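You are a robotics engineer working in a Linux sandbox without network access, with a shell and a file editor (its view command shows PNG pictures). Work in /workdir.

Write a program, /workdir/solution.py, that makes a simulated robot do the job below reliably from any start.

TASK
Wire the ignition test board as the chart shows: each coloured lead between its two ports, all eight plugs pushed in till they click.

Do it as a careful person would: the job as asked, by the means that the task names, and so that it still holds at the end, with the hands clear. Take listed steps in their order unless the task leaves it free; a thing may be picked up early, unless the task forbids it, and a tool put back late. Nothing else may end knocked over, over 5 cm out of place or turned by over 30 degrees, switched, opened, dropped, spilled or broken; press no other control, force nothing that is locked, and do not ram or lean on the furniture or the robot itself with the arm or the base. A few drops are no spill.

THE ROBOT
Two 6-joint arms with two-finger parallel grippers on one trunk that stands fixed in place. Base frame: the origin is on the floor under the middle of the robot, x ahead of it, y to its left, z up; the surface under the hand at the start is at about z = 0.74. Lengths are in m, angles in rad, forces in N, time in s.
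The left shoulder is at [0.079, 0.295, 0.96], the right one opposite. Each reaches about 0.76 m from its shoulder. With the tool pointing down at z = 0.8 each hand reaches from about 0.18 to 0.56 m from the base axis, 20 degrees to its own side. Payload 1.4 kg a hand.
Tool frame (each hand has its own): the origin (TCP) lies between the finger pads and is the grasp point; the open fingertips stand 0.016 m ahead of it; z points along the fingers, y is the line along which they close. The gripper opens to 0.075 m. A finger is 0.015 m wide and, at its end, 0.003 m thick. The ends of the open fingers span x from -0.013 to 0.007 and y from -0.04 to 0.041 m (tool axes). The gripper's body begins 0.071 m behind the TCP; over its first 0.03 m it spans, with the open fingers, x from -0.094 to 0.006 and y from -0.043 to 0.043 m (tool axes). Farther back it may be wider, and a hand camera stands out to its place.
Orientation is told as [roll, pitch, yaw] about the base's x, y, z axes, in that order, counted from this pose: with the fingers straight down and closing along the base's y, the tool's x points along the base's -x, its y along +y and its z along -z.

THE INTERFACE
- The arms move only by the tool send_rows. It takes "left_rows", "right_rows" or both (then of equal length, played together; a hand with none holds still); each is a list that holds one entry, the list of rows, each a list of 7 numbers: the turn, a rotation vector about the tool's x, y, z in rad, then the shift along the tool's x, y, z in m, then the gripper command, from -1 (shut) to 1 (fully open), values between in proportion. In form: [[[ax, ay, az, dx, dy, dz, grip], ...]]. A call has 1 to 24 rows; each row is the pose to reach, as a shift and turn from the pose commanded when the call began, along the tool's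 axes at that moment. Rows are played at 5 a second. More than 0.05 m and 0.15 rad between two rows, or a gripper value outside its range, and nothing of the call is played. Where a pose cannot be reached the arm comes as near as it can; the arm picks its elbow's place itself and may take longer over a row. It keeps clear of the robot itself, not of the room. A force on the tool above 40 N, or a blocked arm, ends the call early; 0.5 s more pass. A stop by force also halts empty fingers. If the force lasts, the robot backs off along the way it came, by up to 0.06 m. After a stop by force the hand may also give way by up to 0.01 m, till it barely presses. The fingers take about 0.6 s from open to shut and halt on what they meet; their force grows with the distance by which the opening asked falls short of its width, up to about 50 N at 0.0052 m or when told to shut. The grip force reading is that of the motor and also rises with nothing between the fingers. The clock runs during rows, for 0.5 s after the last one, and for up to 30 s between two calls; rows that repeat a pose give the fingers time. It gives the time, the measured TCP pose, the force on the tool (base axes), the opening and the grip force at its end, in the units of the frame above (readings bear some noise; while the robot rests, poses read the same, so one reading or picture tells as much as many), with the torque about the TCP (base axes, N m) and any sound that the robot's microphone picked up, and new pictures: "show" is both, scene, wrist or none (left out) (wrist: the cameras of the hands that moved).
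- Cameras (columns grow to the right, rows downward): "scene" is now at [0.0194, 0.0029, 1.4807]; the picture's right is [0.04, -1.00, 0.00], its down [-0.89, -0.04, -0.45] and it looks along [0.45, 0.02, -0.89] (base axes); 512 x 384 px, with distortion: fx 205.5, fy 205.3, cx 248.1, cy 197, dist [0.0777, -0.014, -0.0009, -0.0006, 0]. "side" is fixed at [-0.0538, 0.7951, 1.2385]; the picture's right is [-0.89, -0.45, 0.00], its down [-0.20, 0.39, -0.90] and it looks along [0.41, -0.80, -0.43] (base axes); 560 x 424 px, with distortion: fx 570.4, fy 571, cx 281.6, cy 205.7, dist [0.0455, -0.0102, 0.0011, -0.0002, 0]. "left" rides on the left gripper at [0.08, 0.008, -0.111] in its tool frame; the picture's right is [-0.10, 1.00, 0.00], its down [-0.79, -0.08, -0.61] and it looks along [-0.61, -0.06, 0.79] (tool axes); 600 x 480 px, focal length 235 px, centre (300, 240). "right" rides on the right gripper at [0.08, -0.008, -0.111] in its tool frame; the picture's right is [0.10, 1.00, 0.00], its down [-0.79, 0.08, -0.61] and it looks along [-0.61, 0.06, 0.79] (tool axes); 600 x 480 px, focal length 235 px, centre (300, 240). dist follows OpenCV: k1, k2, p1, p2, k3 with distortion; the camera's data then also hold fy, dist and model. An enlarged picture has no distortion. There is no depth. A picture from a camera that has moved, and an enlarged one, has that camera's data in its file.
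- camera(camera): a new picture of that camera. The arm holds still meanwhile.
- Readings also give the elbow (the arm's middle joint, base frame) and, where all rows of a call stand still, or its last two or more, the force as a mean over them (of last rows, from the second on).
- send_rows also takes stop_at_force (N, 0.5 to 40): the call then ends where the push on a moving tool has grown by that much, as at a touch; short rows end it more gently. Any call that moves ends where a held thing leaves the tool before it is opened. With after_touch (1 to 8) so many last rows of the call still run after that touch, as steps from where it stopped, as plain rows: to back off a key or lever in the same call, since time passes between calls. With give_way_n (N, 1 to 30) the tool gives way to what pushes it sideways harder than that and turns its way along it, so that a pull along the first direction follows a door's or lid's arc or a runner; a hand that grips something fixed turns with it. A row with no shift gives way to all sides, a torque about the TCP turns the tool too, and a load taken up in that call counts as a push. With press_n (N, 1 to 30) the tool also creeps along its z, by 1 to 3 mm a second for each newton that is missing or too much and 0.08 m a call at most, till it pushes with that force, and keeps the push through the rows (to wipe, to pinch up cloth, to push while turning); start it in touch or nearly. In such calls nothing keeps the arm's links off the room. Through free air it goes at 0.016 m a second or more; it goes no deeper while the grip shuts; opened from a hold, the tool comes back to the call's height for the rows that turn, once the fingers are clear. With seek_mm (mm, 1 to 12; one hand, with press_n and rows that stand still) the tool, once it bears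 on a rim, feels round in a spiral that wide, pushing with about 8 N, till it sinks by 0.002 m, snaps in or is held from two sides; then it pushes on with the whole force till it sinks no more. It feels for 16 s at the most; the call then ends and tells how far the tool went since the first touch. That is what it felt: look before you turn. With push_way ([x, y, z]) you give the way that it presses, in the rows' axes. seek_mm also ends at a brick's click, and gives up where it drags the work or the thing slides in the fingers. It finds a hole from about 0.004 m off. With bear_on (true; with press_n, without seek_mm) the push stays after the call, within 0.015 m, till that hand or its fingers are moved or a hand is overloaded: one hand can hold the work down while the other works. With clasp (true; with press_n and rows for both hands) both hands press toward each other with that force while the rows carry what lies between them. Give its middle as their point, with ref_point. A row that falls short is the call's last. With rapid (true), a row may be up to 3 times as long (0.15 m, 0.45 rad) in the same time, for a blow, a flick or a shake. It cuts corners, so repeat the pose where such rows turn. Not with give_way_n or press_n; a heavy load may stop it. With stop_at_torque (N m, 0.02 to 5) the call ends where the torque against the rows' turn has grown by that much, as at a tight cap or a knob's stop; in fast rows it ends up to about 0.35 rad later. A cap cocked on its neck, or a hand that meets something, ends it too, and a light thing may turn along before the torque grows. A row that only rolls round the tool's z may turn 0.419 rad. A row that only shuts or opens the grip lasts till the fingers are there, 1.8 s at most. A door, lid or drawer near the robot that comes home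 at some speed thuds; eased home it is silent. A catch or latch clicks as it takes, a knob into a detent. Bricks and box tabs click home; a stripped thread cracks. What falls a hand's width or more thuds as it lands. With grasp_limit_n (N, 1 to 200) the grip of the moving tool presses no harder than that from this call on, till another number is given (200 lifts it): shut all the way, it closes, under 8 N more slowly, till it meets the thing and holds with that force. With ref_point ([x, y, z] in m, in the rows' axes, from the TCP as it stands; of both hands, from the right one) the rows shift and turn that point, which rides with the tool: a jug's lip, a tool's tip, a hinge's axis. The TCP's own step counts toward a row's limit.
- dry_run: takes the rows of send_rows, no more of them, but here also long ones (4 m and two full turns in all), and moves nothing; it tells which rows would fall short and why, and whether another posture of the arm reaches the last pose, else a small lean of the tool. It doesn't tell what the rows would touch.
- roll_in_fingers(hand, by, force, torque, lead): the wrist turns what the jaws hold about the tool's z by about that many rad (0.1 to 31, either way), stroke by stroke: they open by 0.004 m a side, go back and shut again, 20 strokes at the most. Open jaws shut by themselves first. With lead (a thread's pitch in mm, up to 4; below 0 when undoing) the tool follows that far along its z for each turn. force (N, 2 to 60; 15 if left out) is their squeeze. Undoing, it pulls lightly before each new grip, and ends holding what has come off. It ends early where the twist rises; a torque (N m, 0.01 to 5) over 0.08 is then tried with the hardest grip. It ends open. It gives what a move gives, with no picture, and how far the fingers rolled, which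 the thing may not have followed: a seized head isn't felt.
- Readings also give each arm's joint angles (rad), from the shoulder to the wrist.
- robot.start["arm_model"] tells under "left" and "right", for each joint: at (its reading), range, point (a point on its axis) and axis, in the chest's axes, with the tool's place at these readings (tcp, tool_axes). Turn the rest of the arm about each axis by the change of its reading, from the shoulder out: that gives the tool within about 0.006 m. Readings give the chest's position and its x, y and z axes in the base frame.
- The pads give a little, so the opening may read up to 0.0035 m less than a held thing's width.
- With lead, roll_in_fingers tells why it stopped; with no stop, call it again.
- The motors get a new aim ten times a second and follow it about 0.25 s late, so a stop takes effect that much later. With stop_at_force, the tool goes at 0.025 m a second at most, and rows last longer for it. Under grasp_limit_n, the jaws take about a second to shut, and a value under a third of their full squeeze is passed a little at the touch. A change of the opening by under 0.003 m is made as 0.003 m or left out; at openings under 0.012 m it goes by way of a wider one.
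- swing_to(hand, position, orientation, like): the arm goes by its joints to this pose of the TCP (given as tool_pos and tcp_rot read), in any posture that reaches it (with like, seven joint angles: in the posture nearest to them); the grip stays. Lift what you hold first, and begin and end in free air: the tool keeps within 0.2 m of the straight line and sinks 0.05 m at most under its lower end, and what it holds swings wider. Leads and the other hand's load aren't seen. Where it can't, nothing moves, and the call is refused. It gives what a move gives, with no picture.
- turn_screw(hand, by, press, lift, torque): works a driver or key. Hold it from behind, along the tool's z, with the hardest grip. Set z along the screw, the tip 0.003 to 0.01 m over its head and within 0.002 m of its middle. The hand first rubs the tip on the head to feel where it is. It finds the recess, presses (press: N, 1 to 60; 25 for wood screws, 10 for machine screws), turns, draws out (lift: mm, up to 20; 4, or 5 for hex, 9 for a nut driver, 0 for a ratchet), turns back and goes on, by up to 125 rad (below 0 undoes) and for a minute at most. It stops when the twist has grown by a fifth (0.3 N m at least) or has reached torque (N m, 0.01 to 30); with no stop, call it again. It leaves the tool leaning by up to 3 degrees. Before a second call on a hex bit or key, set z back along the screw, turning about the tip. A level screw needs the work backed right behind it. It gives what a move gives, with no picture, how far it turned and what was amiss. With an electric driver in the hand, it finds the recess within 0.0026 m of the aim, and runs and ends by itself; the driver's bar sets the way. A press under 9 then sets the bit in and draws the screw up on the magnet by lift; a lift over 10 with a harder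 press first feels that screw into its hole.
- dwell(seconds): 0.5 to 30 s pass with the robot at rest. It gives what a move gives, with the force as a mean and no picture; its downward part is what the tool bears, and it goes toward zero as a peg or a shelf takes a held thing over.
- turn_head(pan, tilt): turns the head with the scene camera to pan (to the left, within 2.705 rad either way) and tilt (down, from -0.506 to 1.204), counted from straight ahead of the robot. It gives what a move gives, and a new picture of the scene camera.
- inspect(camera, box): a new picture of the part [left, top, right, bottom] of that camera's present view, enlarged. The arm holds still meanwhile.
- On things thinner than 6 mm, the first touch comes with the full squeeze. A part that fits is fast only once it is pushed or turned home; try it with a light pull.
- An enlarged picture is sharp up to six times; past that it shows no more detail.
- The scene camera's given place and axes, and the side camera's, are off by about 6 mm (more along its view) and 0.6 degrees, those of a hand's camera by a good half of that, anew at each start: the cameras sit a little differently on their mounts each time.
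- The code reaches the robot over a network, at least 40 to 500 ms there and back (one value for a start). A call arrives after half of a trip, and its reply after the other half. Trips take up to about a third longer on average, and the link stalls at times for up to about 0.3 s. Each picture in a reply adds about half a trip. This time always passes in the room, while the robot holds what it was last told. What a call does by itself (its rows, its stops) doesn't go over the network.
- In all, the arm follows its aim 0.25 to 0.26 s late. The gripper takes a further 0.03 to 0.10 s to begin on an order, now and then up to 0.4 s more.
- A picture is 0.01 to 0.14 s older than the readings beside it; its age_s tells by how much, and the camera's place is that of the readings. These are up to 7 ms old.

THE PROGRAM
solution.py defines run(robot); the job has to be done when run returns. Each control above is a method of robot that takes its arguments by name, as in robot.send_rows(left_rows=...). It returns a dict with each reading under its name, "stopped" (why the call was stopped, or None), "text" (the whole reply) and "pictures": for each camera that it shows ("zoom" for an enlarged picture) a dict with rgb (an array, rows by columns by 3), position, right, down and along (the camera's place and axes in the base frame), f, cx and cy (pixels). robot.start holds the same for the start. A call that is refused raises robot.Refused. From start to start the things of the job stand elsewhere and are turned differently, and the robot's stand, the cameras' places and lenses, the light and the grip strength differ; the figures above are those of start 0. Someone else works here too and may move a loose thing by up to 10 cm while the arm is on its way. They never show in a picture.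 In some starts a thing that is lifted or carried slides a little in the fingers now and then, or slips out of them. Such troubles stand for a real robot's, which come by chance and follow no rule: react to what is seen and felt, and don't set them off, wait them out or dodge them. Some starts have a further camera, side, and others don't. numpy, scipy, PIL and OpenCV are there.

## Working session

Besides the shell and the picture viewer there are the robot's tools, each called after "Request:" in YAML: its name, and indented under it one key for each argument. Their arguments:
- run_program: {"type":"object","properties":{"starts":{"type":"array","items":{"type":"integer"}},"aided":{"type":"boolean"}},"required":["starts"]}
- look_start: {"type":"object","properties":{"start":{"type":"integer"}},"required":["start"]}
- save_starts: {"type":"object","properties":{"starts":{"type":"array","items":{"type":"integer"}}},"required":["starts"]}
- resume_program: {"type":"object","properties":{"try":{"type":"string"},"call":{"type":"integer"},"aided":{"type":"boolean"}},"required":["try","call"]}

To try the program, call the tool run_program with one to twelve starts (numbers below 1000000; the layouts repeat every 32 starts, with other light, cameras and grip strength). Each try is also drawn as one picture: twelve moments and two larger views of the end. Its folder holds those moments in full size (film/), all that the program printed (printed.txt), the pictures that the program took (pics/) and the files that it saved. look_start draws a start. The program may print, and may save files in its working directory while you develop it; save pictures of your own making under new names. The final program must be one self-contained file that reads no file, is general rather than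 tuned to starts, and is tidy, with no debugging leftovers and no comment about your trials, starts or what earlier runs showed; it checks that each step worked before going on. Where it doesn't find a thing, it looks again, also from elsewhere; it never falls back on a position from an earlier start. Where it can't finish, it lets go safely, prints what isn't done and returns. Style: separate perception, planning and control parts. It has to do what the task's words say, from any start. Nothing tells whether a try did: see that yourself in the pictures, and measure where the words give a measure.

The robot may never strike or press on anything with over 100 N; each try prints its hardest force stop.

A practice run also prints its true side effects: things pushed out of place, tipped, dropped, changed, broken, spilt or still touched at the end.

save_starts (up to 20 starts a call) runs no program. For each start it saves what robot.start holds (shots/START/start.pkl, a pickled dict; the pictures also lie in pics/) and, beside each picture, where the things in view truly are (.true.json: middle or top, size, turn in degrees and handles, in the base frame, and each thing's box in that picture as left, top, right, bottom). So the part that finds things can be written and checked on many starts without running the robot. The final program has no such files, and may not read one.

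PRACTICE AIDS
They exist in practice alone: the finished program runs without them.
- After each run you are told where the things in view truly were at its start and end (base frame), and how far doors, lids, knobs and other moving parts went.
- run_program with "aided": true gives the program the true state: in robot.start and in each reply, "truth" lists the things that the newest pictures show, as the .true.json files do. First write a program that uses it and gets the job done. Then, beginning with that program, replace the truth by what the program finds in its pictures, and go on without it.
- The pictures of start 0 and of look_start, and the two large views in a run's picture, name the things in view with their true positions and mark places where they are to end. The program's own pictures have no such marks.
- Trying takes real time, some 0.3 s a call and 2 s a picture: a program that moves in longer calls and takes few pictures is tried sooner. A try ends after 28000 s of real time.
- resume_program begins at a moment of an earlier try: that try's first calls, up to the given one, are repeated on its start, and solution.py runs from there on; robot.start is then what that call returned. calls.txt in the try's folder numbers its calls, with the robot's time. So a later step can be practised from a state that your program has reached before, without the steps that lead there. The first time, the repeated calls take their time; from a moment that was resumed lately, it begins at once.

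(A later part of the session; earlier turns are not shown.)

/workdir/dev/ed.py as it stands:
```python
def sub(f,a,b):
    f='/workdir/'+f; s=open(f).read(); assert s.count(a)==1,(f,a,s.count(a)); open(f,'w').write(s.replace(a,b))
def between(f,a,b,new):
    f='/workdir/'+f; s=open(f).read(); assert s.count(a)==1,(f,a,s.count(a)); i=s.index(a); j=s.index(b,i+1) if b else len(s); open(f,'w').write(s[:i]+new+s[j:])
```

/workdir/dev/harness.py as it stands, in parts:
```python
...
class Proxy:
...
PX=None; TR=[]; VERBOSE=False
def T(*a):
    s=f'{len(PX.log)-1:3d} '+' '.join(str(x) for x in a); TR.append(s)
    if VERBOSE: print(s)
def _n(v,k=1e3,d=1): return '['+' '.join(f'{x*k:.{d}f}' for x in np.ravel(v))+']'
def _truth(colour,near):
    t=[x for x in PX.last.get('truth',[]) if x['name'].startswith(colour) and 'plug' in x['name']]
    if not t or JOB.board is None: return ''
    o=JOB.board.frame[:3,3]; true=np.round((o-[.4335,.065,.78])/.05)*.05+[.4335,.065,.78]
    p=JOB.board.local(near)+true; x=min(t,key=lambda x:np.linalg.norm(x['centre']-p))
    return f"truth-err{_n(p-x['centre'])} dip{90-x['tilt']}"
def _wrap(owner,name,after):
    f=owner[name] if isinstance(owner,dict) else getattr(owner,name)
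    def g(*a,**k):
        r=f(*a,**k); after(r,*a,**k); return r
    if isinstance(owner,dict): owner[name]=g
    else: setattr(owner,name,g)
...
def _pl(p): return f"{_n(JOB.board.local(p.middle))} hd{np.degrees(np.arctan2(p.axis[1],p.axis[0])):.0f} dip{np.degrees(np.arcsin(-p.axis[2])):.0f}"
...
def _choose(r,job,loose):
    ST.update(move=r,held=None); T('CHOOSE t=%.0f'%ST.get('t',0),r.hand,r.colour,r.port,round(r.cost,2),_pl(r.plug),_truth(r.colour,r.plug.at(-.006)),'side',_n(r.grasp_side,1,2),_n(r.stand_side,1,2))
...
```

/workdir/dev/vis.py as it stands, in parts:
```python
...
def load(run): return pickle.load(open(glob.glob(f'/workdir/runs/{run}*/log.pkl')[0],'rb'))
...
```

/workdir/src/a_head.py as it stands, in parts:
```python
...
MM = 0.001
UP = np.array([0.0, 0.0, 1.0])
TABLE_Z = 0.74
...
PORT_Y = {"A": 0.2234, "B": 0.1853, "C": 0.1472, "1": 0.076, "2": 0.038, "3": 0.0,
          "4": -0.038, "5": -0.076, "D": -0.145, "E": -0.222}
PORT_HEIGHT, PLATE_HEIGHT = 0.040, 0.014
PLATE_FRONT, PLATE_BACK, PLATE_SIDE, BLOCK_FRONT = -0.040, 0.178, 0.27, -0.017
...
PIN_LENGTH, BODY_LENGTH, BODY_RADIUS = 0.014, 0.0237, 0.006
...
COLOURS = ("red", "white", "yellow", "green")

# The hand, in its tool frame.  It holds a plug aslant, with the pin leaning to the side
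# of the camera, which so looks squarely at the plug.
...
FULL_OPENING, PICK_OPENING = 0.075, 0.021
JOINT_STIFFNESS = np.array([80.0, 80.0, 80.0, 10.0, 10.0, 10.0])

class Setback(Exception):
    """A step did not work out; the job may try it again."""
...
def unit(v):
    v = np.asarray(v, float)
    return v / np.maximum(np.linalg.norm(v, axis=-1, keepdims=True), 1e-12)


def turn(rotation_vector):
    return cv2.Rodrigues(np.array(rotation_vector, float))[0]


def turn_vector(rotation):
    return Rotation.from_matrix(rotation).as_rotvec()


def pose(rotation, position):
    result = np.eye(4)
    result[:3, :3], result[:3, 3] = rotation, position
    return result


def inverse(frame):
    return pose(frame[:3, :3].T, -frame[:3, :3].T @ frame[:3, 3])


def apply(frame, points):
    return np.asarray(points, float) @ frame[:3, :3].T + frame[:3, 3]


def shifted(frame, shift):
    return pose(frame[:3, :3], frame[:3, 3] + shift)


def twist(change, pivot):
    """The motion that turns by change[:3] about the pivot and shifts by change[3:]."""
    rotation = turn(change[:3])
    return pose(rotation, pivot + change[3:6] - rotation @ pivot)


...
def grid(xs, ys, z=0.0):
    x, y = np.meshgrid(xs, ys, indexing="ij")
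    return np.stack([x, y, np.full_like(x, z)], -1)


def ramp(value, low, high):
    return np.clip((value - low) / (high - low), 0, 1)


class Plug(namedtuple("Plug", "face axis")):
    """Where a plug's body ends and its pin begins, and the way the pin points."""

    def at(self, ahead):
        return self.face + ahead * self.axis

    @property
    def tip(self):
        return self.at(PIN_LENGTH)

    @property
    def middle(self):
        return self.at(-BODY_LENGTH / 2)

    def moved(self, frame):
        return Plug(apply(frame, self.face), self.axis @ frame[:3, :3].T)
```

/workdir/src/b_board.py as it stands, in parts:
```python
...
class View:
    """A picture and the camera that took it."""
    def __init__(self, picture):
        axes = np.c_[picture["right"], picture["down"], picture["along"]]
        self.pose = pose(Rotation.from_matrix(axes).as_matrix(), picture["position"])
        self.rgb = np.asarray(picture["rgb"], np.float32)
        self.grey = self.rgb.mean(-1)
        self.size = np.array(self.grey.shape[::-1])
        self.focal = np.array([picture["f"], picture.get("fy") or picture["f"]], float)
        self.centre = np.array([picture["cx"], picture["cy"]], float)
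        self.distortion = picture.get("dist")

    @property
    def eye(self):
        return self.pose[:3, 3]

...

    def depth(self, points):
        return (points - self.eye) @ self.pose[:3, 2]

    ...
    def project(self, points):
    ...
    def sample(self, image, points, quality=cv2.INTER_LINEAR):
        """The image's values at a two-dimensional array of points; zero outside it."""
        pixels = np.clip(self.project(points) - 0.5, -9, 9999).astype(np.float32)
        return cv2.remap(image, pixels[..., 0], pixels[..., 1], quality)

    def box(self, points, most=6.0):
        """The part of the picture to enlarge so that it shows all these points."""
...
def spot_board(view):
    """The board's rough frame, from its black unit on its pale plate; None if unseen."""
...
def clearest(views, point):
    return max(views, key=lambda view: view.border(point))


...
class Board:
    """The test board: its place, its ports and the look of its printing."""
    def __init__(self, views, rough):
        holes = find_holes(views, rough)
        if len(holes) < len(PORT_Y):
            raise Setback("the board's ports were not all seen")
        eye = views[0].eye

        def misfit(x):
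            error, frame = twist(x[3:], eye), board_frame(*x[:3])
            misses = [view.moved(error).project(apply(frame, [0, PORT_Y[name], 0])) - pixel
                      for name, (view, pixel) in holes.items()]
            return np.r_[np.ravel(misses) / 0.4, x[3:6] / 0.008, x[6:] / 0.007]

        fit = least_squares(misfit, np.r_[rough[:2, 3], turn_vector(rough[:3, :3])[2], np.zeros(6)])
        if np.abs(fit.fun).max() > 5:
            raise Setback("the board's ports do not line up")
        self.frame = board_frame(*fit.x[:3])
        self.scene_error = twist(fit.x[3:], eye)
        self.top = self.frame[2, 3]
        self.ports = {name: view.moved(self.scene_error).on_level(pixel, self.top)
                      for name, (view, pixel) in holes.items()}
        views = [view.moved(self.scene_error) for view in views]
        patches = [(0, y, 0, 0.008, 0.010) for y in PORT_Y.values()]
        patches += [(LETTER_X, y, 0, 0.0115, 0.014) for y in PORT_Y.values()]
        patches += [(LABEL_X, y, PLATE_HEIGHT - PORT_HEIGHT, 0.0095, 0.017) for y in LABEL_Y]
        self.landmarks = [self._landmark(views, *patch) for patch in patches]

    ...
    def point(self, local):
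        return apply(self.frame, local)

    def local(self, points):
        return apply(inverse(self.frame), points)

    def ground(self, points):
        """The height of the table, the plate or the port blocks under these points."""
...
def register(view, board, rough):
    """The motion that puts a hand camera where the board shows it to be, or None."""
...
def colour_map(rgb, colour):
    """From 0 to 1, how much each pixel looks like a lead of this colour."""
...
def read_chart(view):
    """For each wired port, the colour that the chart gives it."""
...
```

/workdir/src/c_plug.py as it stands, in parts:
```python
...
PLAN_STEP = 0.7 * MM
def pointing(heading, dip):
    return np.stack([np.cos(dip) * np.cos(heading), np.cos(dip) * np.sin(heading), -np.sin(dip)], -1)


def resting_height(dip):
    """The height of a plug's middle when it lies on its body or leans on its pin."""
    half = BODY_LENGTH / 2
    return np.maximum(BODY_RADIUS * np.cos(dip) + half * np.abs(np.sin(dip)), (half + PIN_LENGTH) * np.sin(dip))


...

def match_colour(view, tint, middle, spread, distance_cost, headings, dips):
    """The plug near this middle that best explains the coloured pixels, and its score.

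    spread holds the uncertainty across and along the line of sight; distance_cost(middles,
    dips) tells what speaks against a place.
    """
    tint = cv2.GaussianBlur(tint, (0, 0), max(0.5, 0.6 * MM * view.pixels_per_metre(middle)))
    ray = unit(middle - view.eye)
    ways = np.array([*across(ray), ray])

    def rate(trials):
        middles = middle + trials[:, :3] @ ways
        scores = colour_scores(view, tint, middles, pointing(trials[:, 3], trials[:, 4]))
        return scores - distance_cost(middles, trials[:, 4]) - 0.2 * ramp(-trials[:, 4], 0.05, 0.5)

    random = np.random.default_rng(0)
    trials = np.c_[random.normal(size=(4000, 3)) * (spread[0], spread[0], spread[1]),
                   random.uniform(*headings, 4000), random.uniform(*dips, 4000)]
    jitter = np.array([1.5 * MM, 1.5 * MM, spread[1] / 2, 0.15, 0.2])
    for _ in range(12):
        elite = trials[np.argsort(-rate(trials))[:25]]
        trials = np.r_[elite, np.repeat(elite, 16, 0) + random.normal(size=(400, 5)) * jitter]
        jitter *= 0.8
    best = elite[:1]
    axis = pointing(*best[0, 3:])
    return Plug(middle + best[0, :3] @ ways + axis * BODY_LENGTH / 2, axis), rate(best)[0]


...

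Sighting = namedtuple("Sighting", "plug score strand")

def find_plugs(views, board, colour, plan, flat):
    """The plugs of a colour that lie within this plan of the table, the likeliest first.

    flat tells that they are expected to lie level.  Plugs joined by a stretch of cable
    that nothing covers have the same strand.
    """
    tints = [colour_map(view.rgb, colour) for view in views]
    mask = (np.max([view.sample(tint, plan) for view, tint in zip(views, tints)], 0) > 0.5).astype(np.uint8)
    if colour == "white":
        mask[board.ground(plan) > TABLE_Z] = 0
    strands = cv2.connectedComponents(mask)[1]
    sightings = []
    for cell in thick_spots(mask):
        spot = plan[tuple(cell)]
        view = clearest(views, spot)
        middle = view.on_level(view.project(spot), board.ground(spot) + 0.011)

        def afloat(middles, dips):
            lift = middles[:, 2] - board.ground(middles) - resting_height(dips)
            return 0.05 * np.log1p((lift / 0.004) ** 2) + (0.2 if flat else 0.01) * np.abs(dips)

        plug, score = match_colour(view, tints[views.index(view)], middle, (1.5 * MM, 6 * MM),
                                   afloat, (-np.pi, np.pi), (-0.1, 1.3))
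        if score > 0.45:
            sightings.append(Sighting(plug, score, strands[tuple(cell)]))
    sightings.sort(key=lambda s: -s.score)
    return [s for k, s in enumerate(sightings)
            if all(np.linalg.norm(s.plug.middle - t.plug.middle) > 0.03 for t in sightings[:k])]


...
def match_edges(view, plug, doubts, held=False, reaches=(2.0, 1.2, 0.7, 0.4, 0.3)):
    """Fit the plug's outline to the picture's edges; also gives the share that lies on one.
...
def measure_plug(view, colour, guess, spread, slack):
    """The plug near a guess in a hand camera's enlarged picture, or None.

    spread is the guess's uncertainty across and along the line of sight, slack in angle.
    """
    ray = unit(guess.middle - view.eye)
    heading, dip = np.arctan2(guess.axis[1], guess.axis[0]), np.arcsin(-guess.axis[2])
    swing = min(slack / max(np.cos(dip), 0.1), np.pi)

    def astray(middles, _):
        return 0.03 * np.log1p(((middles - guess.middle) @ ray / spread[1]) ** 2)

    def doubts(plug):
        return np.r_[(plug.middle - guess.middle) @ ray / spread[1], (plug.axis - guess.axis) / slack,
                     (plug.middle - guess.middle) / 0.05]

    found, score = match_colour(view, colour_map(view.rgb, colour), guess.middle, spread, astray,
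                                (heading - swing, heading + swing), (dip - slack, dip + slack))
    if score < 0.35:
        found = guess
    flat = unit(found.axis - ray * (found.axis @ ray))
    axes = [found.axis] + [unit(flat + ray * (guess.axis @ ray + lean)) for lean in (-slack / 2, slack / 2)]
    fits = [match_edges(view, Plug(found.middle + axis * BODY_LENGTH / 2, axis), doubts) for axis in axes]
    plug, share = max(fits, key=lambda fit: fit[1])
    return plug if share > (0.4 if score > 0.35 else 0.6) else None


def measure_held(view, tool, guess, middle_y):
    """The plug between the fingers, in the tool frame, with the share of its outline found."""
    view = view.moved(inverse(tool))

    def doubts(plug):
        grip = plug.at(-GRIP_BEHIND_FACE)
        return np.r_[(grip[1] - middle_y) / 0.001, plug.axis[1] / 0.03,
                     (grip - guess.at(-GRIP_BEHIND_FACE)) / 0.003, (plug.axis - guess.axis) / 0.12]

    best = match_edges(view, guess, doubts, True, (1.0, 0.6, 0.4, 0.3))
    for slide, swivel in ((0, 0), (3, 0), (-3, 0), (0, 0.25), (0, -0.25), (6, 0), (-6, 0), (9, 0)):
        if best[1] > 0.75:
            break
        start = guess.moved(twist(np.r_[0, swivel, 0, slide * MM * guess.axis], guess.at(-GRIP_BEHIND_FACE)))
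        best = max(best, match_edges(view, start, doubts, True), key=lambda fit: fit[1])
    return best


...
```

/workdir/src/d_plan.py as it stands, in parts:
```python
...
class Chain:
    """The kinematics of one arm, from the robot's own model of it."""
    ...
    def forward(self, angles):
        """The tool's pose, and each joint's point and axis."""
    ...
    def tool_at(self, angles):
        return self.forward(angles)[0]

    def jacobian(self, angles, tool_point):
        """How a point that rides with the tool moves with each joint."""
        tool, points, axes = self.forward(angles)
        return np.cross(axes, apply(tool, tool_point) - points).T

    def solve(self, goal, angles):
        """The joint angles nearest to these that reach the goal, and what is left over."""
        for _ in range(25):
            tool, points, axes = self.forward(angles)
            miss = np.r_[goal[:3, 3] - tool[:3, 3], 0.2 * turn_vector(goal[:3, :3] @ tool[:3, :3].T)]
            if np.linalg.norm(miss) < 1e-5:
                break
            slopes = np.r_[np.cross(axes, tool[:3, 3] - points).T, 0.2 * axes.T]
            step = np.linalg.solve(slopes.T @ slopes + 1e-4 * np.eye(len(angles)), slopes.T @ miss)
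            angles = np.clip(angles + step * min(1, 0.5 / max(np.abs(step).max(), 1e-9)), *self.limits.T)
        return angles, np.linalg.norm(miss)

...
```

```bash
cd /workdir && cp -r src dev/src_v1 && python3 - <<'EOF'
import sys; sys.path.insert(0,'dev')
from ed import *
between('src/a_head.py','# The hand, in its tool frame.','JOINT_STIFFNESS','''# The hand, in its tool frame.  A finger's end runs from its toe, on the camera's side, to
# its heel.  The hand holds a plug aslant, with the pin leaning to the side of the camera,
# which so looks squarely at the plug.
TOE, HEEL = np.array([0.005, 0.0, 0.016]), np.array([-0.009, 0.0, 0.018])
GRIP_POINT = np.array([-0.0017, 0.0, 0.0158])
GRIP_BEHIND_FACE, FACE_BEYOND_TOE, AXIS_WITHIN_HEEL = 0.017, 0.0113, 0.0059
USUAL_LEAN, LEAST_LEAN = np.radians([33, 20])
FULL_OPENING, PICK_OPENING = 0.075, 0.021
''')
sub('src/a_head.py','''    def moved(self, frame):
        return Plug(apply(frame, self.face), self.axis @ frame[:3, :3].T)
''','''    @property
    def grip(self):
        return self.at(-GRIP_BEHIND_FACE)

    @property
    def lean(self):
        """Of a plug in the tool frame: how far its pin leans from the tool's x to its z."""
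        return np.arctan2(self.axis[2], self.axis[0])

    @property
    def camera_side(self):
        """Of a plug in the tool frame: the way square to it on which the camera stands."""
        return unit(np.cross([0, 1, 0], self.axis))

    def moved(self, frame):
        return Plug(apply(frame, self.face), self.axis @ frame[:3, :3].T)


def hold_at(lean):
    """A plug in the tool frame, held as far out as it must and as deep as the table allows."""
    axis, side = np.array([[np.cos(lean), 0, np.sin(lean)], [np.sin(lean), 0, -np.cos(lean)]])
    return Plug(axis * (TOE @ axis + FACE_BEYOND_TOE) + side * (min(HEEL @ side, TOE @ side) + AXIS_WITHIN_HEEL), axis)


USUAL_HOLD = hold_at(USUAL_LEAN)
''')
between('src/c_plug.py','def measure_held(',None,'''def measure_held(view, guess):
    """The plug between the fingers and the share of its outline found, all in the tool frame."""
    def doubts(plug):
        return np.r_[plug.grip[1] / 0.001, plug.axis[1] / 0.03,
                     (plug.grip - guess.grip) / 0.003, (plug.axis - guess.axis) / 0.12]

    best = match_edges(view, guess, doubts, True, (1.0, 0.6, 0.4, 0.3))
    for slide, swivel in ((0, 0), (3, 0), (-3, 0), (0, 0.25), (0, -0.25), (6, 0), (-6, 0), (9, 0)):
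        if best[1] > 0.75:
            break
        start = guess.moved(twist(np.r_[0, swivel, 0, slide * MM * guess.axis], guess.grip))
        best = max(best, match_edges(view, start, doubts, True), key=lambda fit: fit[1])
    return best


def crowding(views, plug, colour):
    """From 0 to 1, how far other leads lie where the fingers would come down by this plug."""
    sideways = unit(np.cross(UP, plug.axis))
    zone = grid(np.arange(-45, -10) * MM, np.r_[-15:-6, 7:16] * MM)[..., :2] @ [plug.axis, sideways] + plug.face
    clearance = zone[..., 2] - AXIS_WITHIN_HEEL - TABLE_Z
    zone[..., 2] = TABLE_Z + 0.003
    view = clearest(views, plug.face)
    others = np.max([view.sample(view.tint(other), zone) for other in COLOURS if other != colour], 0)
    return ramp(np.mean(others * (clearance < 0.005)), 0.01, 0.08)


def stands_in(view, colour, hole):
    """Whether a plug of this colour stands upright in this hole."""
    aside = unit(np.cross(UP, hole - view.eye))
    body = grid(np.arange(2, 22) * MM, np.arange(-3, 4) * MM)[..., :2] @ [UP, aside] + hole
    if colour != "white":
        return view.sample(view.tint(colour), body).mean() > 0.5
    return match_edges(view, Plug(hole, -UP), lambda plug: np.r_[
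        (plug.face - hole) / 0.0005, (plug.axis + UP) / 0.02], reaches=(0.7, 0.4))[1] > 0.45


# ---- The hand's own fingers ----------------------------------------------------------

def toes(opening):
    return TOE + np.outer([-1, 1], [0, opening / 2 + 1.2 * MM, 0])


def measure_fingers(view, opening):
    """How far the open fingers' toes are from where the camera should see them, or None."""
    tips, seen = toes(opening), []
    window = grid(*[np.arange(-100, 101) * 0.1 * MM] * 2)[..., :2] @ [-USUAL_HOLD.axis, [0, 1, 0]]
    for tip in tips:
        image = cv2.GaussianBlur(view.sample(view.grey, tip + window), (0, 0), 1.5)
        back, finger = np.median(image[:10]), np.percentile(image[-20:], 10)
        _, labels = cv2.connectedComponents((image < (back + finger) / 2).astype(np.uint8))
        if back < finger + 25 or not labels[-1].any():
            return None
        rows, cols = np.nonzero(labels == np.bincount(labels[-1][labels[-1] > 0]).argmax())
        if not 10 < rows.min() < 185:
            return None
        seen.append(view.project(tip + window[rows.min(), int(round(cols[rows < rows.min() + 10].mean()))]))
    fit = least_squares(lambda x: (view.project(tips + x) - seen).ravel(), np.zeros(3))
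    return fit.x if np.abs(fit.fun).max() < 5 and np.linalg.norm(fit.x) < 0.014 else None


''')
sub('src/b_board.py','''        self.distortion = picture.get("dist")
''','''        self.distortion = picture.get("dist")
        self._tints = {}
''')
sub('src/b_board.py','''    def depth(self, points):''','''    def tint(self, colour):
        if colour not in self._tints:
            self._tints[colour] = colour_map(self.rgb, colour)
        return self._tints[colour]

    def depth(self, points):''')
sub('src/c_plug.py','''    tints = [colour_map(view.rgb, colour) for view in views]
    mask = (np.max([view.sample(tint, plan) for view, tint in zip(views, tints)], 0) > 0.5).astype(np.uint8)''','''    mask = (np.max([view.sample(view.tint(colour), plan) for view in views], 0) > 0.5).astype(np.uint8)''')
sub('src/c_plug.py','''match_colour(view, tints[views.index(view)], middle, (1.5 * MM, 6 * MM),
                                   afloat, (-np.pi, np.pi), (-0.1, 1.3))''','''match_colour(view, colour, middle, (1.5 * MM, 6 * MM), afloat, (-np.pi, np.pi), (-0.1, 1.3))''')
sub('src/c_plug.py','def match_colour(view, tint, middle','def match_colour(view, colour, middle')
sub('src/c_plug.py','tint = cv2.GaussianBlur(tint, (0, 0), max(0.5','tint = cv2.GaussianBlur(view.tint(colour), (0, 0), max(0.5')
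sub('src/c_plug.py','match_colour(view, colour_map(view.rgb, colour), guess.middle','match_colour(view, colour, guess.middle')
sub('src/c_plug.py','Sighting = namedtuple("Sighting", "plug score strand")','Sighting = namedtuple("Sighting", "plug score strand crowding")')
sub('src/c_plug.py','Sighting(plug, score, strands[tuple(cell)])','Sighting(plug, score, strands[tuple(cell)], crowding(views, plug, colour))')
sub('src/b_board.py','''        self.top = self.frame[2, 3]
''','''        self.top = self.frame[2, 3]
        self.seated = set()
''')

between('src/d_plan.py','    def solve(self, goal, angles):',None,'''    def solve(self, goal, angles, margin=0.0, rigour=0.2):
        """The joint angles nearest to these that reach the goal, and what is left over.

        rigour is the length in m that a miss of one radian counts as.
        """
        low, high = self.limits[:, 0] + margin, self.limits[:, 1] - margin
        angles = np.clip(angles, low, high)
        for _ in range(25):
            tool, points, axes = self.forward(angles)
            grip = apply(tool, GRIP_POINT)
            miss = np.r_[apply(goal, GRIP_POINT) - grip, rigour * turn_vector(goal[:3, :3] @ tool[:3, :3].T)]
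            slopes = np.r_[np.cross(axes, grip - points).T, rigour * axes.T]
            for _ in range(2):
                step = np.linalg.solve(slopes.T @ slopes + 2e-3 * rigour ** 2 * np.eye(len(angles)), slopes.T @ miss)
                slopes[:, ((angles <= low) & (step < 0)) | ((angles >= high) & (step > 0))] = 0
            angles = np.clip(angles + step * min(1, 0.5 / max(np.abs(step).max(), 1e-9)), low, high)
            if np.abs(step).max() < 2e-5:
                break
        return angles, np.linalg.norm(miss)

    def nearest(self, goal, angles):
        """Joint angles for the goal; where a joint's stop is in the way, the turn gives."""
        angles, miss = self.solve(goal, angles, 0.025)
        return angles if miss < 1e-4 else self.solve(goal, angles, 0.025, 0.03)[0]

    def ease(self, goal):
        """How far the joints stay from their stops and the elbow from straight; < 0 if out of reach."""
        angles, miss = self.solve(goal, self.home)
        if miss > 1e-3:
            return -miss
        shoulder, elbow, wrist = self.forward(angles)[1][1:4]
        bend = np.arccos(np.clip(unit(elbow - shoulder) @ unit(wrist - elbow), -1, 1))
        return min(*(angles - self.limits[:, 0]), *(self.limits[:, 1] - angles), max(bend - 0.3, 0))

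    def path(self, first, last, stride):
        """Joint angles that take the grip straight from first to last, turning as the joints would."""
        start, end = (apply(self.tool_at(angles), GRIP_POINT) for angles in (first, last))
        count = max(1, int(np.linalg.norm(end - start) / stride))
        for _ in range(8):
            steps = [first]
            for share in np.linspace(0, 1, count + 1)[1:-1]:
                between = first + share * (last - first)
                rotation = self.tool_at(between)[:3, :3]
                steps.append(self.nearest(pose(rotation, start + share * (end - start) - rotation @ GRIP_POINT),
                                          between))
            poses = [self.tool_at(angles) for angles in steps + [last]]
            worst = max(row_share(a, b, stride) for a, b in zip(poses, poses[1:]))
            if worst <= 1:
                return steps[1:] + [last]
            count = min(max(count + 1, int(count * worst)), 96)
        raise Setback("there is no smooth way for the arm")


def row_share(first, second, stride):
    """The step between two poses as a share of what one row may take."""
    step = inverse(first) @ second
    return max(np.linalg.norm(step[:3, 3]) / stride, np.linalg.norm(turn_vector(step[:3, :3])) / 0.14)


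def strain(ease):
    """The cost of working this near to the end of an arm's range."""
    return np.inf if ease < 0.03 else 4 * ramp(-ease, -0.3, 0) ** 2


def pose_for(held, plug, side):
    """The tool's pose in which the held plug is this one, with the camera to that side of it."""
    side = unit(side - plug.axis * (side @ plug.axis))
    rotation = (np.c_[plug.axis, side, np.cross(plug.axis, side)]
                @ np.array([held.axis, held.camera_side, np.cross(held.axis, held.camera_side)]))
    return pose(rotation, plug.face - rotation @ held.face)


def upright(tip):
    return Plug(tip + PIN_LENGTH * UP, -UP)


FINGER_EDGES = np.array([HEEL + share * (np.array([-0.094, 0, -0.046]) - HEEL) + [0, side * (0.012 + 0.031 * share), 0]
                         for share in np.linspace(0, 1, 7) for side in (-1, 1)]
                        + [TOE + [0, side * 0.012, 0] for side in (-1, 1)])
HAND_BULK = np.array(
    [(x, y, z) for x, z in ((-0.094, -0.075), (-0.094, -0.1), (0.006, -0.055), (-0.08, -0.15), (-0.08, -0.2),
                            (-0.01, -0.2)) for y in (-0.043, 0, 0.043)]
    + [(x, y, z) for x in (0.06, 0.1) for y in (-0.03, 0.03) for z in (-0.09, -0.135)])


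def headroom(board, tool):
    """The least height of the hand's bulk, and of its fingers' edges, over what is under them."""
    bulk, edges = apply(tool, HAND_BULK), apply(tool, FINGER_EDGES)
    x, y, _ = board.local(bulk).T
    cluttered = (np.abs(y) > PLATE_SIDE + 0.04) | (x > 0.03)
    floor = np.where(cluttered, TABLE_Z + 0.08, board.ground(bulk))
    for port in board.seated:
        floor[np.hypot(x, y - PORT_Y[port]) < 0.03] = board.top + 0.036
    return (bulk[:, 2] - floor).min(), (edges[:, 2] - board.ground(edges)).min()


Grasp = namedtuple("Grasp", "cost held side")
LEAN_COSTS = {33: 0, 40: 0.3, 29: 0.3, 47: 0.7, 25: 0.9, 15: 8, 5: 8.2, -8: 8.5, -20: 9}
GRASP_STYLES = sorted((cost + 0.012 * abs(roll), lean, roll) for lean, cost in LEAN_COSTS.items()
                      for roll in (0, 6, -6, 12, -12, 20, -20, 30, -30, 45, -45, 65, -65, 90, -90, 130, -130))


def plan_grasp(chain, board, plug):
    """The best way to take a plug, or None.  A small lean serves only to lay it elsewhere."""
    sunk = board.ground(plug.middle) + resting_height(np.arcsin(-plug.axis[2])) - plug.middle[2]
    plug = Plug(plug.face + (sunk if -0.003 < sunk < 0.01 else 0) * UP, plug.axis)
    above = unit(UP - plug.axis * (UP @ plug.axis))
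    best = Grasp(np.inf, None, None)
    for cost, lean, roll in GRASP_STYLES:
        if cost >= best.cost:
            break
        held, side = hold_at(np.radians(lean)), turn(plug.axis * np.radians(roll)) @ above
        tool = pose_for(held, plug, side)
        bulk, edges = headroom(board, tool)
        cost += 3 * ramp(-bulk, -0.015, -0.002) + 600 * max(-0.0005 - edges, 0)
        if bulk > 0.002 and edges > -0.003 and cost < best.cost:
            cost += strain(chain.ease(tool))
            if cost < best.cost:
                best = Grasp(cost, held, side)
    return best if best.held else None


def plan_stand(chain, board, port, held=USUAL_HOLD):
    """The best way to hold a plug over a port, or None."""
    options = []
    for yaw in np.radians([0, 12, -12, 24, -24, 36, -36]):
        side = turn(yaw * UP) @ -board.frame[:3, 0]
        ease = min(chain.ease(pose_for(held, upright(board.ports[port] + height * UP), side))
                   for height in (-0.045, 0.03))
        askew = np.arccos(side[:2] @ unit((chain.points[0] - board.ports[port])[:2]))
        options.append(Grasp(0.6 * abs(yaw) + askew ** 2 + strain(ease - 0.05), held, side))
    best = min(options, key=lambda option: option.cost)
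    return best if best.cost < np.inf else None


Move = namedtuple("Move", "cost hand colour plug grasp port")


class Planner:
    """Chooses which plug goes where by which hand."""

    def __init__(self, chains, board):
        self.chains, self.board, self.failures = chains, board, []
        self.stands = {(hand, port): plan_stand(chain, board, port)
                       for hand, chain in chains.items() for port in PORT_Y}

    def ways(self, colour, plug, ports):
        """The ways to bring a plug to one of these ports; those with no port only move it."""
        for hand, chain in self.chains.items():
            grasp = plan_grasp(chain, self.board, plug)
            if grasp is None:
                continue
            cost = grasp.cost + 2.5 * sum(
                (move.hand, move.colour) == (hand, colour) and np.linalg.norm(move.plug.middle - plug.middle) < 0.05
                for move in self.failures)
            yield Move(cost + 12 - 8 * (grasp.held.lean < LEAST_LEAN), hand, colour, plug, grasp, None)
            for port in ports:
                if self.stands[hand, port] and grasp.held.lean > LEAST_LEAN:
                    yield Move(cost + self.stands[hand, port].cost, hand, colour, plug, grasp, port)

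    def lead_moves(self, colour, sightings, ports):
        """The ways to go on with a lead.

        One that is begun is finished first.  Else it should lie on top, have its ports near
        together and be taken so that its other end is left trailing well away from the port.
        """
        if len(ports) == 1:
            rank = -30
        else:
            covered = len(sightings) < 2 or sightings[0].strand != sightings[1].strand
            rank = 6 * covered + 20 * abs(PORT_Y[ports[0]] - PORT_Y[ports[1]])
        for sighting in sightings:
            others = [other.plug.middle for other in sightings if other is not sighting]
            for move in self.ways(colour, sighting.plug, ports):
                cost = move.cost + rank + 5 * sighting.crowding
                if move.port and others:
                    length = np.linalg.norm(others[0] - move.plug.middle)
                    cost += 30 * max(length - 0.08 - np.linalg.norm((others[0] - self.board.ports[move.port])[:2]), 0)
                yield move._replace(cost=cost)

    def resting_place(self, move, held, anchor, span, ports):
        """The tool's pose that lays the held plug where it is easy to take again.

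        The lead's other end is at the anchor, and the plug should lie about span from it.
        """
        board, chain, options = self.board, self.chains[move.hand], []
        dip = 0.3 if len(ports) == 1 else 0.05
        for heading in np.radians(np.arange(0, 360, 10)):
            axis = pointing(heading, dip)
            for shrink in (1.0, 0.85):
                middle = np.r_[anchor[:2] + shrink * span * unit(axis[:2]), TABLE_Z + resting_height(dip)]
                x, y, _ = board.local(middle)
                if not (-0.185 < x < -0.085 and abs(y) < 0.25):
                    continue
                plug = Plug(middle + axis * BODY_LENGTH / 2, axis)
                tool = pose_for(move.grasp.held, plug, UP)
                lowest = apply(tool, [held.tip, held.grip - BODY_RADIUS * held.camera_side])[:, 2].min() - TABLE_Z
                tool = shifted(tool, (0.007 - min(lowest, *headroom(board, tool))) * UP)
                cost = strain(chain.ease(tool)) + 200 * max(tool[2, 3] - middle[2] - 0.03, 0)
                if cost < np.inf:
                    cost += min((way.cost for way in self.ways(move.colour, plug, ports)), default=30)
                    options.append((cost + 8 * np.linalg.norm(middle - move.plug.middle) - 4 * shrink, tool))
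        if not options:
            return shifted(pose_for(move.grasp.held, move.plug, move.grasp.side), 0.012 * UP)
        return min(options, key=lambda option: option[0])[1]


''')
EOF
cat > src/e_arm.py <<'EOF'
# ======================================================================================
# Control
# ======================================================================================

class Stiction:
    """Learns how far each joint sags and stops short of its command, and makes up for it."""

    def __init__(self, count):
        self.state = np.tile([0.0, 0.004], (count, 1))
        self.doubt = np.tile(np.diag([0.004, 0.003]) ** 2, (count, 1, 1))

    @property
    def sag(self):
        return self.state[:, 0]

    def command(self, goal, ways):
        return goal - self.sag + ways * self.state[:, 1]

    def forget(self):
        """After a change of posture the sag is another."""
        self.doubt += np.diag([0.003, 0.001]) ** 2

    def learn(self, motions, lags):
        for k, (moved, lag) in enumerate(zip(motions, lags)):
            self.doubt[k] += np.diag([0.0006, 0.0003]) ** 2
            way = np.sign(moved)
            if abs(moved) < 0.0004:
                way = np.sign(self.sag[k] - lag)
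                if abs(self.sag[k] - lag) < self.state[k, 1] - 0.001:
                    continue
                lag -= way * 0.001
            slope = np.array([1.0, -way])
            gain = self.doubt[k] @ slope / (slope @ self.doubt[k] @ slope + 0.0012 ** 2)
            self.state[k] += gain * (lag - slope @ self.state[k])
            self.doubt[k] -= np.outer(gain, slope @ self.doubt[k])
        self.state[:, 1] = np.clip(self.state[:, 1], 0.001, 0.03)


class Arm:
    """One arm with its hand and camera.

    angles are the joints by the motors and command is what they were last told.  error
    takes the tool's pose by the motors to the true one, as far as the camera has shown.
    """

    def __init__(self, robot, hand):
        start = robot.start
        self.robot, self.hand = robot, hand
        self.chain = Chain(start["arm_model"][hand], pose(np.transpose(start["chest axes"]), start["chest position"]))
        self.stiction = Stiction(len(self.chain.joints))
        self.angles = self.command = self.came_from = self.chain.home
        self.camera = View(start["pictures"][hand]).moved(inverse(self.chain.tool))
        self.mount, self.mount_error = self.camera.pose, np.eye(4)
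        self.error, self.errors = np.eye(4), []
        self.opening = self.width = start[hand + "_grip_width"]
        self.heard = []

    @property
    def tool(self):
        return self.error @ self.chain.tool_at(self.angles)

    def _call(self, control, **arguments):
        try:
            reply = getattr(self.robot, control)(**arguments)
        except self.robot.Refused as refusal:
            raise Setback(str(refusal)) from refusal
        self.heard += [line for line in reply["text"].splitlines() if line.startswith("heard")]
        self.width = reply.get(self.hand + "_grip_width", self.width)
        return reply

    # ---- Seeing ----------------------------------------------------------------------

    def _view(self, picture):
        """The picture in the tool frame; its camera's place also tells the joints exactly."""
        view = View(picture)
        read = view.pose @ inverse(self.mount)
        self.angles = self.chain.solve(read, self.angles)[0]
        return view.moved(self.mount_error @ inverse(read))

    def look(self):
        """A new picture, in the tool frame."""
        self.camera = self._view(self._call("camera", camera=self.hand)["pictures"][self.hand])
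        return self.camera

    def zoom(self, tool_points):
        """An enlarged picture of these points; both are in the tool frame."""
        return self._view(self._call("inspect", camera=self.hand, box=self.camera.box(tool_points))["pictures"]["zoom"])

    def zoom_on(self, points):
        """An enlarged picture of these points; both are in the base frame."""
        view = self.zoom(apply(inverse(self.tool), points))
        return view.moved(self.tool)

    def learn_mount(self):
        """See where the open fingers truly stand before the camera; tell whether that worked."""
        tips, along = toes(self.width + 0.024), 0.012 * USUAL_HOLD.axis
        shift = measure_fingers(self.zoom(np.r_[tips + along, tips - along]), self.width)
        if shift is not None:
            self.mount_error = shifted(self.mount_error, -shift)
            self.camera = self.camera.moved(pose(np.eye(3), -shift))
        return shift is not None

    def locate(self, board, rough):
        """Look at the board to learn where the hand truly is; tell whether that worked."""
        view = self.look()
        view = view.moved(self.tool)
        correction = register(view, board, rough)
        if correction is None:
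            correction = register(view, board, not rough)
        if correction is not None:
            self.error = correction @ self.error
            self.errors.append((self.angles, self.error))
        return correction is not None

    # ---- Moving ----------------------------------------------------------------------

    def _play(self, steps):
        """Command these joint angles in turn, and tell whether the arm went through them all."""
        grip = float(np.clip(2 * self.opening / FULL_OPENING - 1, -1, 1))
        for first in range(0, len(steps), 24):
            start = inverse(self.chain.tool_at(self.command))
            poses = [start @ self.chain.tool_at(angles) for angles in steps[first:first + 24]]
            rows = [[*map(float, turn_vector(p[:3, :3])), *map(float, p[:3, 3]), grip] for p in poses]
            reply = self._call("send_rows", **{self.hand + "_rows": [rows]})
            self.angles = np.array(reply[self.hand + "_joint angles"])[self.chain.joints]
            self.command = self.angles if reply["stopped"] else steps[first:first + 24][-1]
            if reply["stopped"]:
                return False
        return True

    def _go(self, steps):
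        if not self._play(steps):
            raise Setback("the %s arm was stopped on its way" % self.hand)

    def _angles_for(self, goal, near):
        return self.chain.nearest(inverse(self.error) @ goal, near)

    def travel(self, waypoints, stride=0.04):
        """Go through these true poses, with the error met in the likest posture so far."""
        end = self._angles_for(waypoints[-1], self.chain.home)
        if self.errors:
            self.error = min(reversed(self.errors), key=lambda e: np.linalg.norm(e[0] - end))[1]
        steps = [self.command]
        for waypoint in waypoints:
            steps += self.chain.path(steps[-1], self._angles_for(waypoint, self.chain.home), stride)
        steps[-1:] = self.chain.path(steps[-2], steps[-1], stride / 2) + steps[-1:]
        self.stiction.forget()
        self._go(steps[1:])

    def withdraw(self, shifts, stride=0.025):
        """Shift the hand from where it is by each of these in turn, without turning it."""
        start, steps = self.tool, [self.command]
        for shift in np.cumsum(shifts, 0):
            steps += self.chain.path(steps[-1], self._angles_for(shifted(start, shift), steps[-1]), stride)
        self._go(steps[1:])

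    def _arm_motion(self, shift, tool_point):
        """The change of the joints that shifts a point of the tool with the wrist at rest."""
        slopes = self.error[:3, :3] @ self.chain.jacobian(self.angles, tool_point)[:, :3]
        return np.r_[np.linalg.solve(slopes, shift), 0, 0, 0]

    def _nudge(self, goal, tool_point, run_up):
        """The joints stick, so they are brought to the goal with a run-up, always from one side."""
        swing = self._arm_motion(run_up, tool_point)
        swing *= np.abs(swing) > 0.008
        self.came_from = np.where(swing, goal + swing, self.angles)
        wanted = goal - self.came_from
        command = np.where(np.abs(wanted) > 0.0004, self.stiction.command(goal, np.sign(wanted)), self.command)
        steps = self.chain.path(self.command, command + swing, 0.016)
        self._go(steps + steps[-1:] + self.chain.path(steps[-1], command, 0.01) if swing.any() else steps)

    def nudge_to(self, goal, run_up):
        """A short, exact move to a true pose."""
        self._nudge(self._angles_for(goal, self.angles), GRIP_POINT, run_up)

    def nudge_by(self, shift, tool_point, run_up):
        """Shift a point of the tool a little, with the wrist's joints left at rest."""
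        self._nudge(self.angles + self._arm_motion(shift, tool_point), tool_point, run_up)

    def learn(self):
        """Take note of how a nudge in free air came out, once a picture has shown it."""
        self.stiction.learn(self.angles - self.came_from, self.angles - self.command)

    def press(self, rest, force, tool_point, stride):
        """Bend the soft joints from this true pose so that the point bears with this force."""
        angles = self._angles_for(rest, self.angles)
        torques = self.chain.jacobian(angles, tool_point).T @ (self.error[:3, :3].T @ force)
        self._play(self.chain.path(self.command, angles - self.stiction.sag + torques / JOINT_STIFFNESS, stride))

    def grip(self, opening):
        self.opening = opening
        self._play([self.command])


EOF
cat > src/f_job.py <<'EOF'
NO_RUN_UP = np.zeros(3)
RUN_UP = 0.013
MOST_SETBACKS = 16


def plug_surroundings(plug, margin):
    corners = np.array([[x, y, z] for x in (-1, 1) for y in (-1, 1) for z in (-1, 1)]) * margin
    return np.r_[plug.tip + corners, plug.at(-0.036) + corners]


def park(arm, height=0.0):
    """Hold the hand up and aside, where it hides nothing from the head."""
    shoulder = arm.chain.points[0]
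    spot = np.array([0.36, shoulder[1] * 1.6, 1.0 + height])
    goal = pose_for(USUAL_HOLD, upright(spot), unit((shoulder - spot) * [1, 1, 0]))
    rise = max(0.97 - arm.tool[2, 3], 0)
    arm.travel([shifted(arm.tool, rise * UP), goal] if rise > 0.01 else [goal], 0.048)


class Transfer:
    """One hand takes one plug and seats it, or lays it down in a better place."""

    def __init__(self, arm, planner, move, ports, anchor):
        self.arm, self.planner, self.board = arm, planner, planner.board
        self.move, self.ports, self.anchor = move, ports, anchor
        self.held = self.side = None

    @property
    def plug(self):
        return self.held.moved(self.arm.tool)

    # ---- Taking the plug -------------------------------------------------------------

    def replan(self, plug):
        grasp = plan_grasp(self.arm.chain, self.board, plug)
        if grasp is None:
            raise Setback("the %s plug lies out of reach" % self.move.colour)
        self.move = self.move._replace(plug=plug, grasp=grasp)

    def hover(self):
        """Bring the camera over the plug, following it if it has been moved."""
        arm, colour, flat = self.arm, self.move.colour, len(self.ports) == 2
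        arm.opening = 0.06
        for attempt in range(4):
            expected, grasp = self.move.plug, self.move.grasp
            goal = shifted(pose_for(grasp.held, expected, grasp.side), 0.04 * grasp.side + 0.015 * UP)
            arm.travel([shifted(goal, (0.02 if attempt else 0.09) * UP), goal])
            placed = arm.locate(self.board, True)
            offsets = np.arange(-0.14, 0.14, PLAN_STEP)
            plan = grid(offsets, offsets) + np.r_[expected.middle[:2], self.board.ground(expected.middle) + 0.007]
            seen = [s.plug for s in find_plugs([arm.camera.moved(arm.tool)], self.board, colour, plan, flat)
                    if s.plug.axis @ expected.axis > 0.3]
            if not seen:
                raise Setback("the %s plug was not under the hand" % colour)
            plug = min(seen, key=lambda p: np.linalg.norm(p.middle - expected.middle))
            self.replan(measure_plug(arm.zoom_on(plug_surroundings(plug, 0.008)), colour, plug,
                                     (0.002, 0.004 if placed else 0.012), 0.15 if flat else 0.35) or plug)
            if np.linalg.norm(self.move.plug.middle - expected.middle) < 0.03:
                return
        raise Setback("the %s plug does not stay put" % colour)

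    def step_in(self, standoff, opening):
        """Move the open fingers to this distance over the plug; gives what the grasp still lacks."""
        arm, (_, held, side), plug = self.arm, self.move.grasp, self.move.plug
        arm.opening = opening
        goal = shifted(pose_for(held, plug, side), standoff * side)
        if np.linalg.norm(turn_vector(goal[:3, :3] @ arm.tool[:3, :3].T)) > (0.045 if standoff else 0.09):
            arm.nudge_to(goal, RUN_UP * side)
        else:
            arm.nudge_by(apply(goal, held.grip) - apply(arm.tool, held.grip), held.grip, RUN_UP * side)
        view = arm.zoom_on(plug_surroundings(plug, 0.006))
        if standoff:
            arm.learn()
        plug = (measure_plug(view, self.move.colour, plug, (0.0015, 0.002), 0.12)
                or measure_plug(view, self.move.colour, plug, (0.005, 0.004), 0.3))
        if plug is None:
            raise Setback("lost sight of the %s plug" % self.move.colour)
        self.move = self.move._replace(plug=plug)
        return np.array([held.axis, [0, 1, 0], -held.camera_side]) @ (apply(inverse(arm.tool), plug.grip) - held.grip)

    def close_in(self):
        """Lower the open fingers round the plug, looking after each step."""
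        for _ in range(3):
            if np.abs(self.step_in(0.022, 0.04)[:2]).max() < 0.005:
                break
        self.replan(self.move.plug)
        standoff, touches = 0.009, 0
        for _ in range(10):
            *miss, gap = self.step_in(standoff, PICK_OPENING)
            lined_up = np.abs(miss).max() < (0.002 if standoff else 0.0028)
            touches += not standoff
            if lined_up and gap < (0.0, 0.0015, 0.0025, 0.0046)[min(touches, 3)]:
                return
            standoff = 0.0 if lined_up else 0.009
        raise Setback("could not get the fingers round the %s plug" % self.move.colour)

    def pick(self):
        self.hover()
        self.close_in()
        arm = self.arm
        lying = self.move.plug.moved(inverse(arm.tool))
        axis = unit(lying.axis * [1, 0, 1])
        arm.grip(0.0)
        self.check_grip()
        self.held = Plug(lying.grip * [1, 0, 1] + GRIP_BEHIND_FACE * axis, axis)
        arm.withdraw([0.05 * UP], 0.02)
        self.check_hold()

    def check_grip(self):
        if not 0.008 < self.arm.width < 0.0128:
            raise Setback("the %s hand does not hold a plug" % self.arm.hand)

    def check_hold(self):
        """Measure the plug in the hand anew; gives how far its tip has moved there."""
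        self.check_grip()
        before = self.held
        held, share = measure_held(self.arm.zoom(plug_surroundings(before, 0.004)), before)
        if share < 0.35:
            raise Setback("the plug is not to be seen in the hand")
        self.held = held
        return np.linalg.norm(held.tip - before.tip)

    def fit_to_seat(self):
        held = self.held
        return LEAST_LEAN < held.lean < 1.05 and 0.004 < (held.face - TOE) @ held.axis < 0.019

    # ---- Seating it ------------------------------------------------------------------

    def locate(self, rough=False):
        for _ in range(3):
            if self.arm.locate(self.board, rough):
                return
            self.arm.withdraw([0.012 * UP])
        raise Setback("the %s hand's camera does not recognise the board" % self.arm.hand)

    def carry(self, hole):
        """Stand the plug upright and bring it over its port from the front."""
        stand = plan_stand(self.arm.chain, self.board, self.move.port, self.held)
        if stand is None:
            raise Setback("port %s is out of reach" % self.move.port)
        self.side, over = stand.side, hole + 0.03 * UP
        self.arm.travel([pose_for(self.held, upright(tip), self.side)
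                         for tip in (over + 0.08 * self.side + 0.005 * UP, over)], 0.03)
        self.check_grip()
        self.locate(True)
        self.check_hold()

    def line_up(self, target):
        """Bring the upright pin to just over the target."""
        arm = self.arm
        for attempt in range(10):
            if not self.fit_to_seat():
                raise Setback("the plug sits badly in the hand")
            plug = self.plug
            miss, height = np.linalg.norm((plug.tip - target)[:2]), plug.tip[2] - target[2]
            tilt = np.linalg.norm(plug.axis[:2])
            if miss < 0.0009 + 0.00008 * attempt and height < 0.007 and tilt < 0.04:
                if self.check_hold() < 0.001:
                    return
                continue
            if tilt > (0.02 if height > 0.012 else 0.04):
                arm.nudge_to(pose_for(self.held, upright(target + 0.007 * UP), self.side), RUN_UP * UP)
            else:
                aim = target + (0.006 if height > 0.012 else 0.0035) * UP
                arm.nudge_by(aim - plug.tip, self.held.tip, RUN_UP * UP)
            self.check_grip()
            self.locate()
            if self.plug.tip[2] > target[2] + 0.0008:
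                arm.learn()

    def enter(self, hole):
        """Set the tip into the hole; where it meets the rim, try along the line of sight."""
        for short in np.array([0.3, -1.0, 1.6, 0.3, -2.2, 2.8]) * MM:
            target = hole + short * self.side
            self.line_up(target)
            for run_up in (RUN_UP * UP, NO_RUN_UP):
                self.arm.nudge_by(target - 0.003 * UP - self.plug.tip, self.held.tip, run_up)
                self.locate()
                offset = self.plug.tip - hole
                if offset[2] < -0.001 and np.linalg.norm(offset[:2]) < 0.004:
                    return
            self.arm.nudge_by(target + 0.004 * UP - self.plug.tip, self.held.tip, RUN_UP * UP)
            self.locate()
            self.arm.learn()
        raise Setback("the pin did not find its hole")

    def push_home(self, hole):
        """Push straight down, harder each time, till the plug clicks; tell whether it did."""
        arm, start, top = self.arm, self.arm.tool, self.plug.tip[2]
        room = PIN_LENGTH + top - hole[2]
        arm.heard.clear()

        def rest(ahead):
            return shifted(start, -min(top - self.plug.tip[2] + ahead, room) * UP)

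        def clicked():
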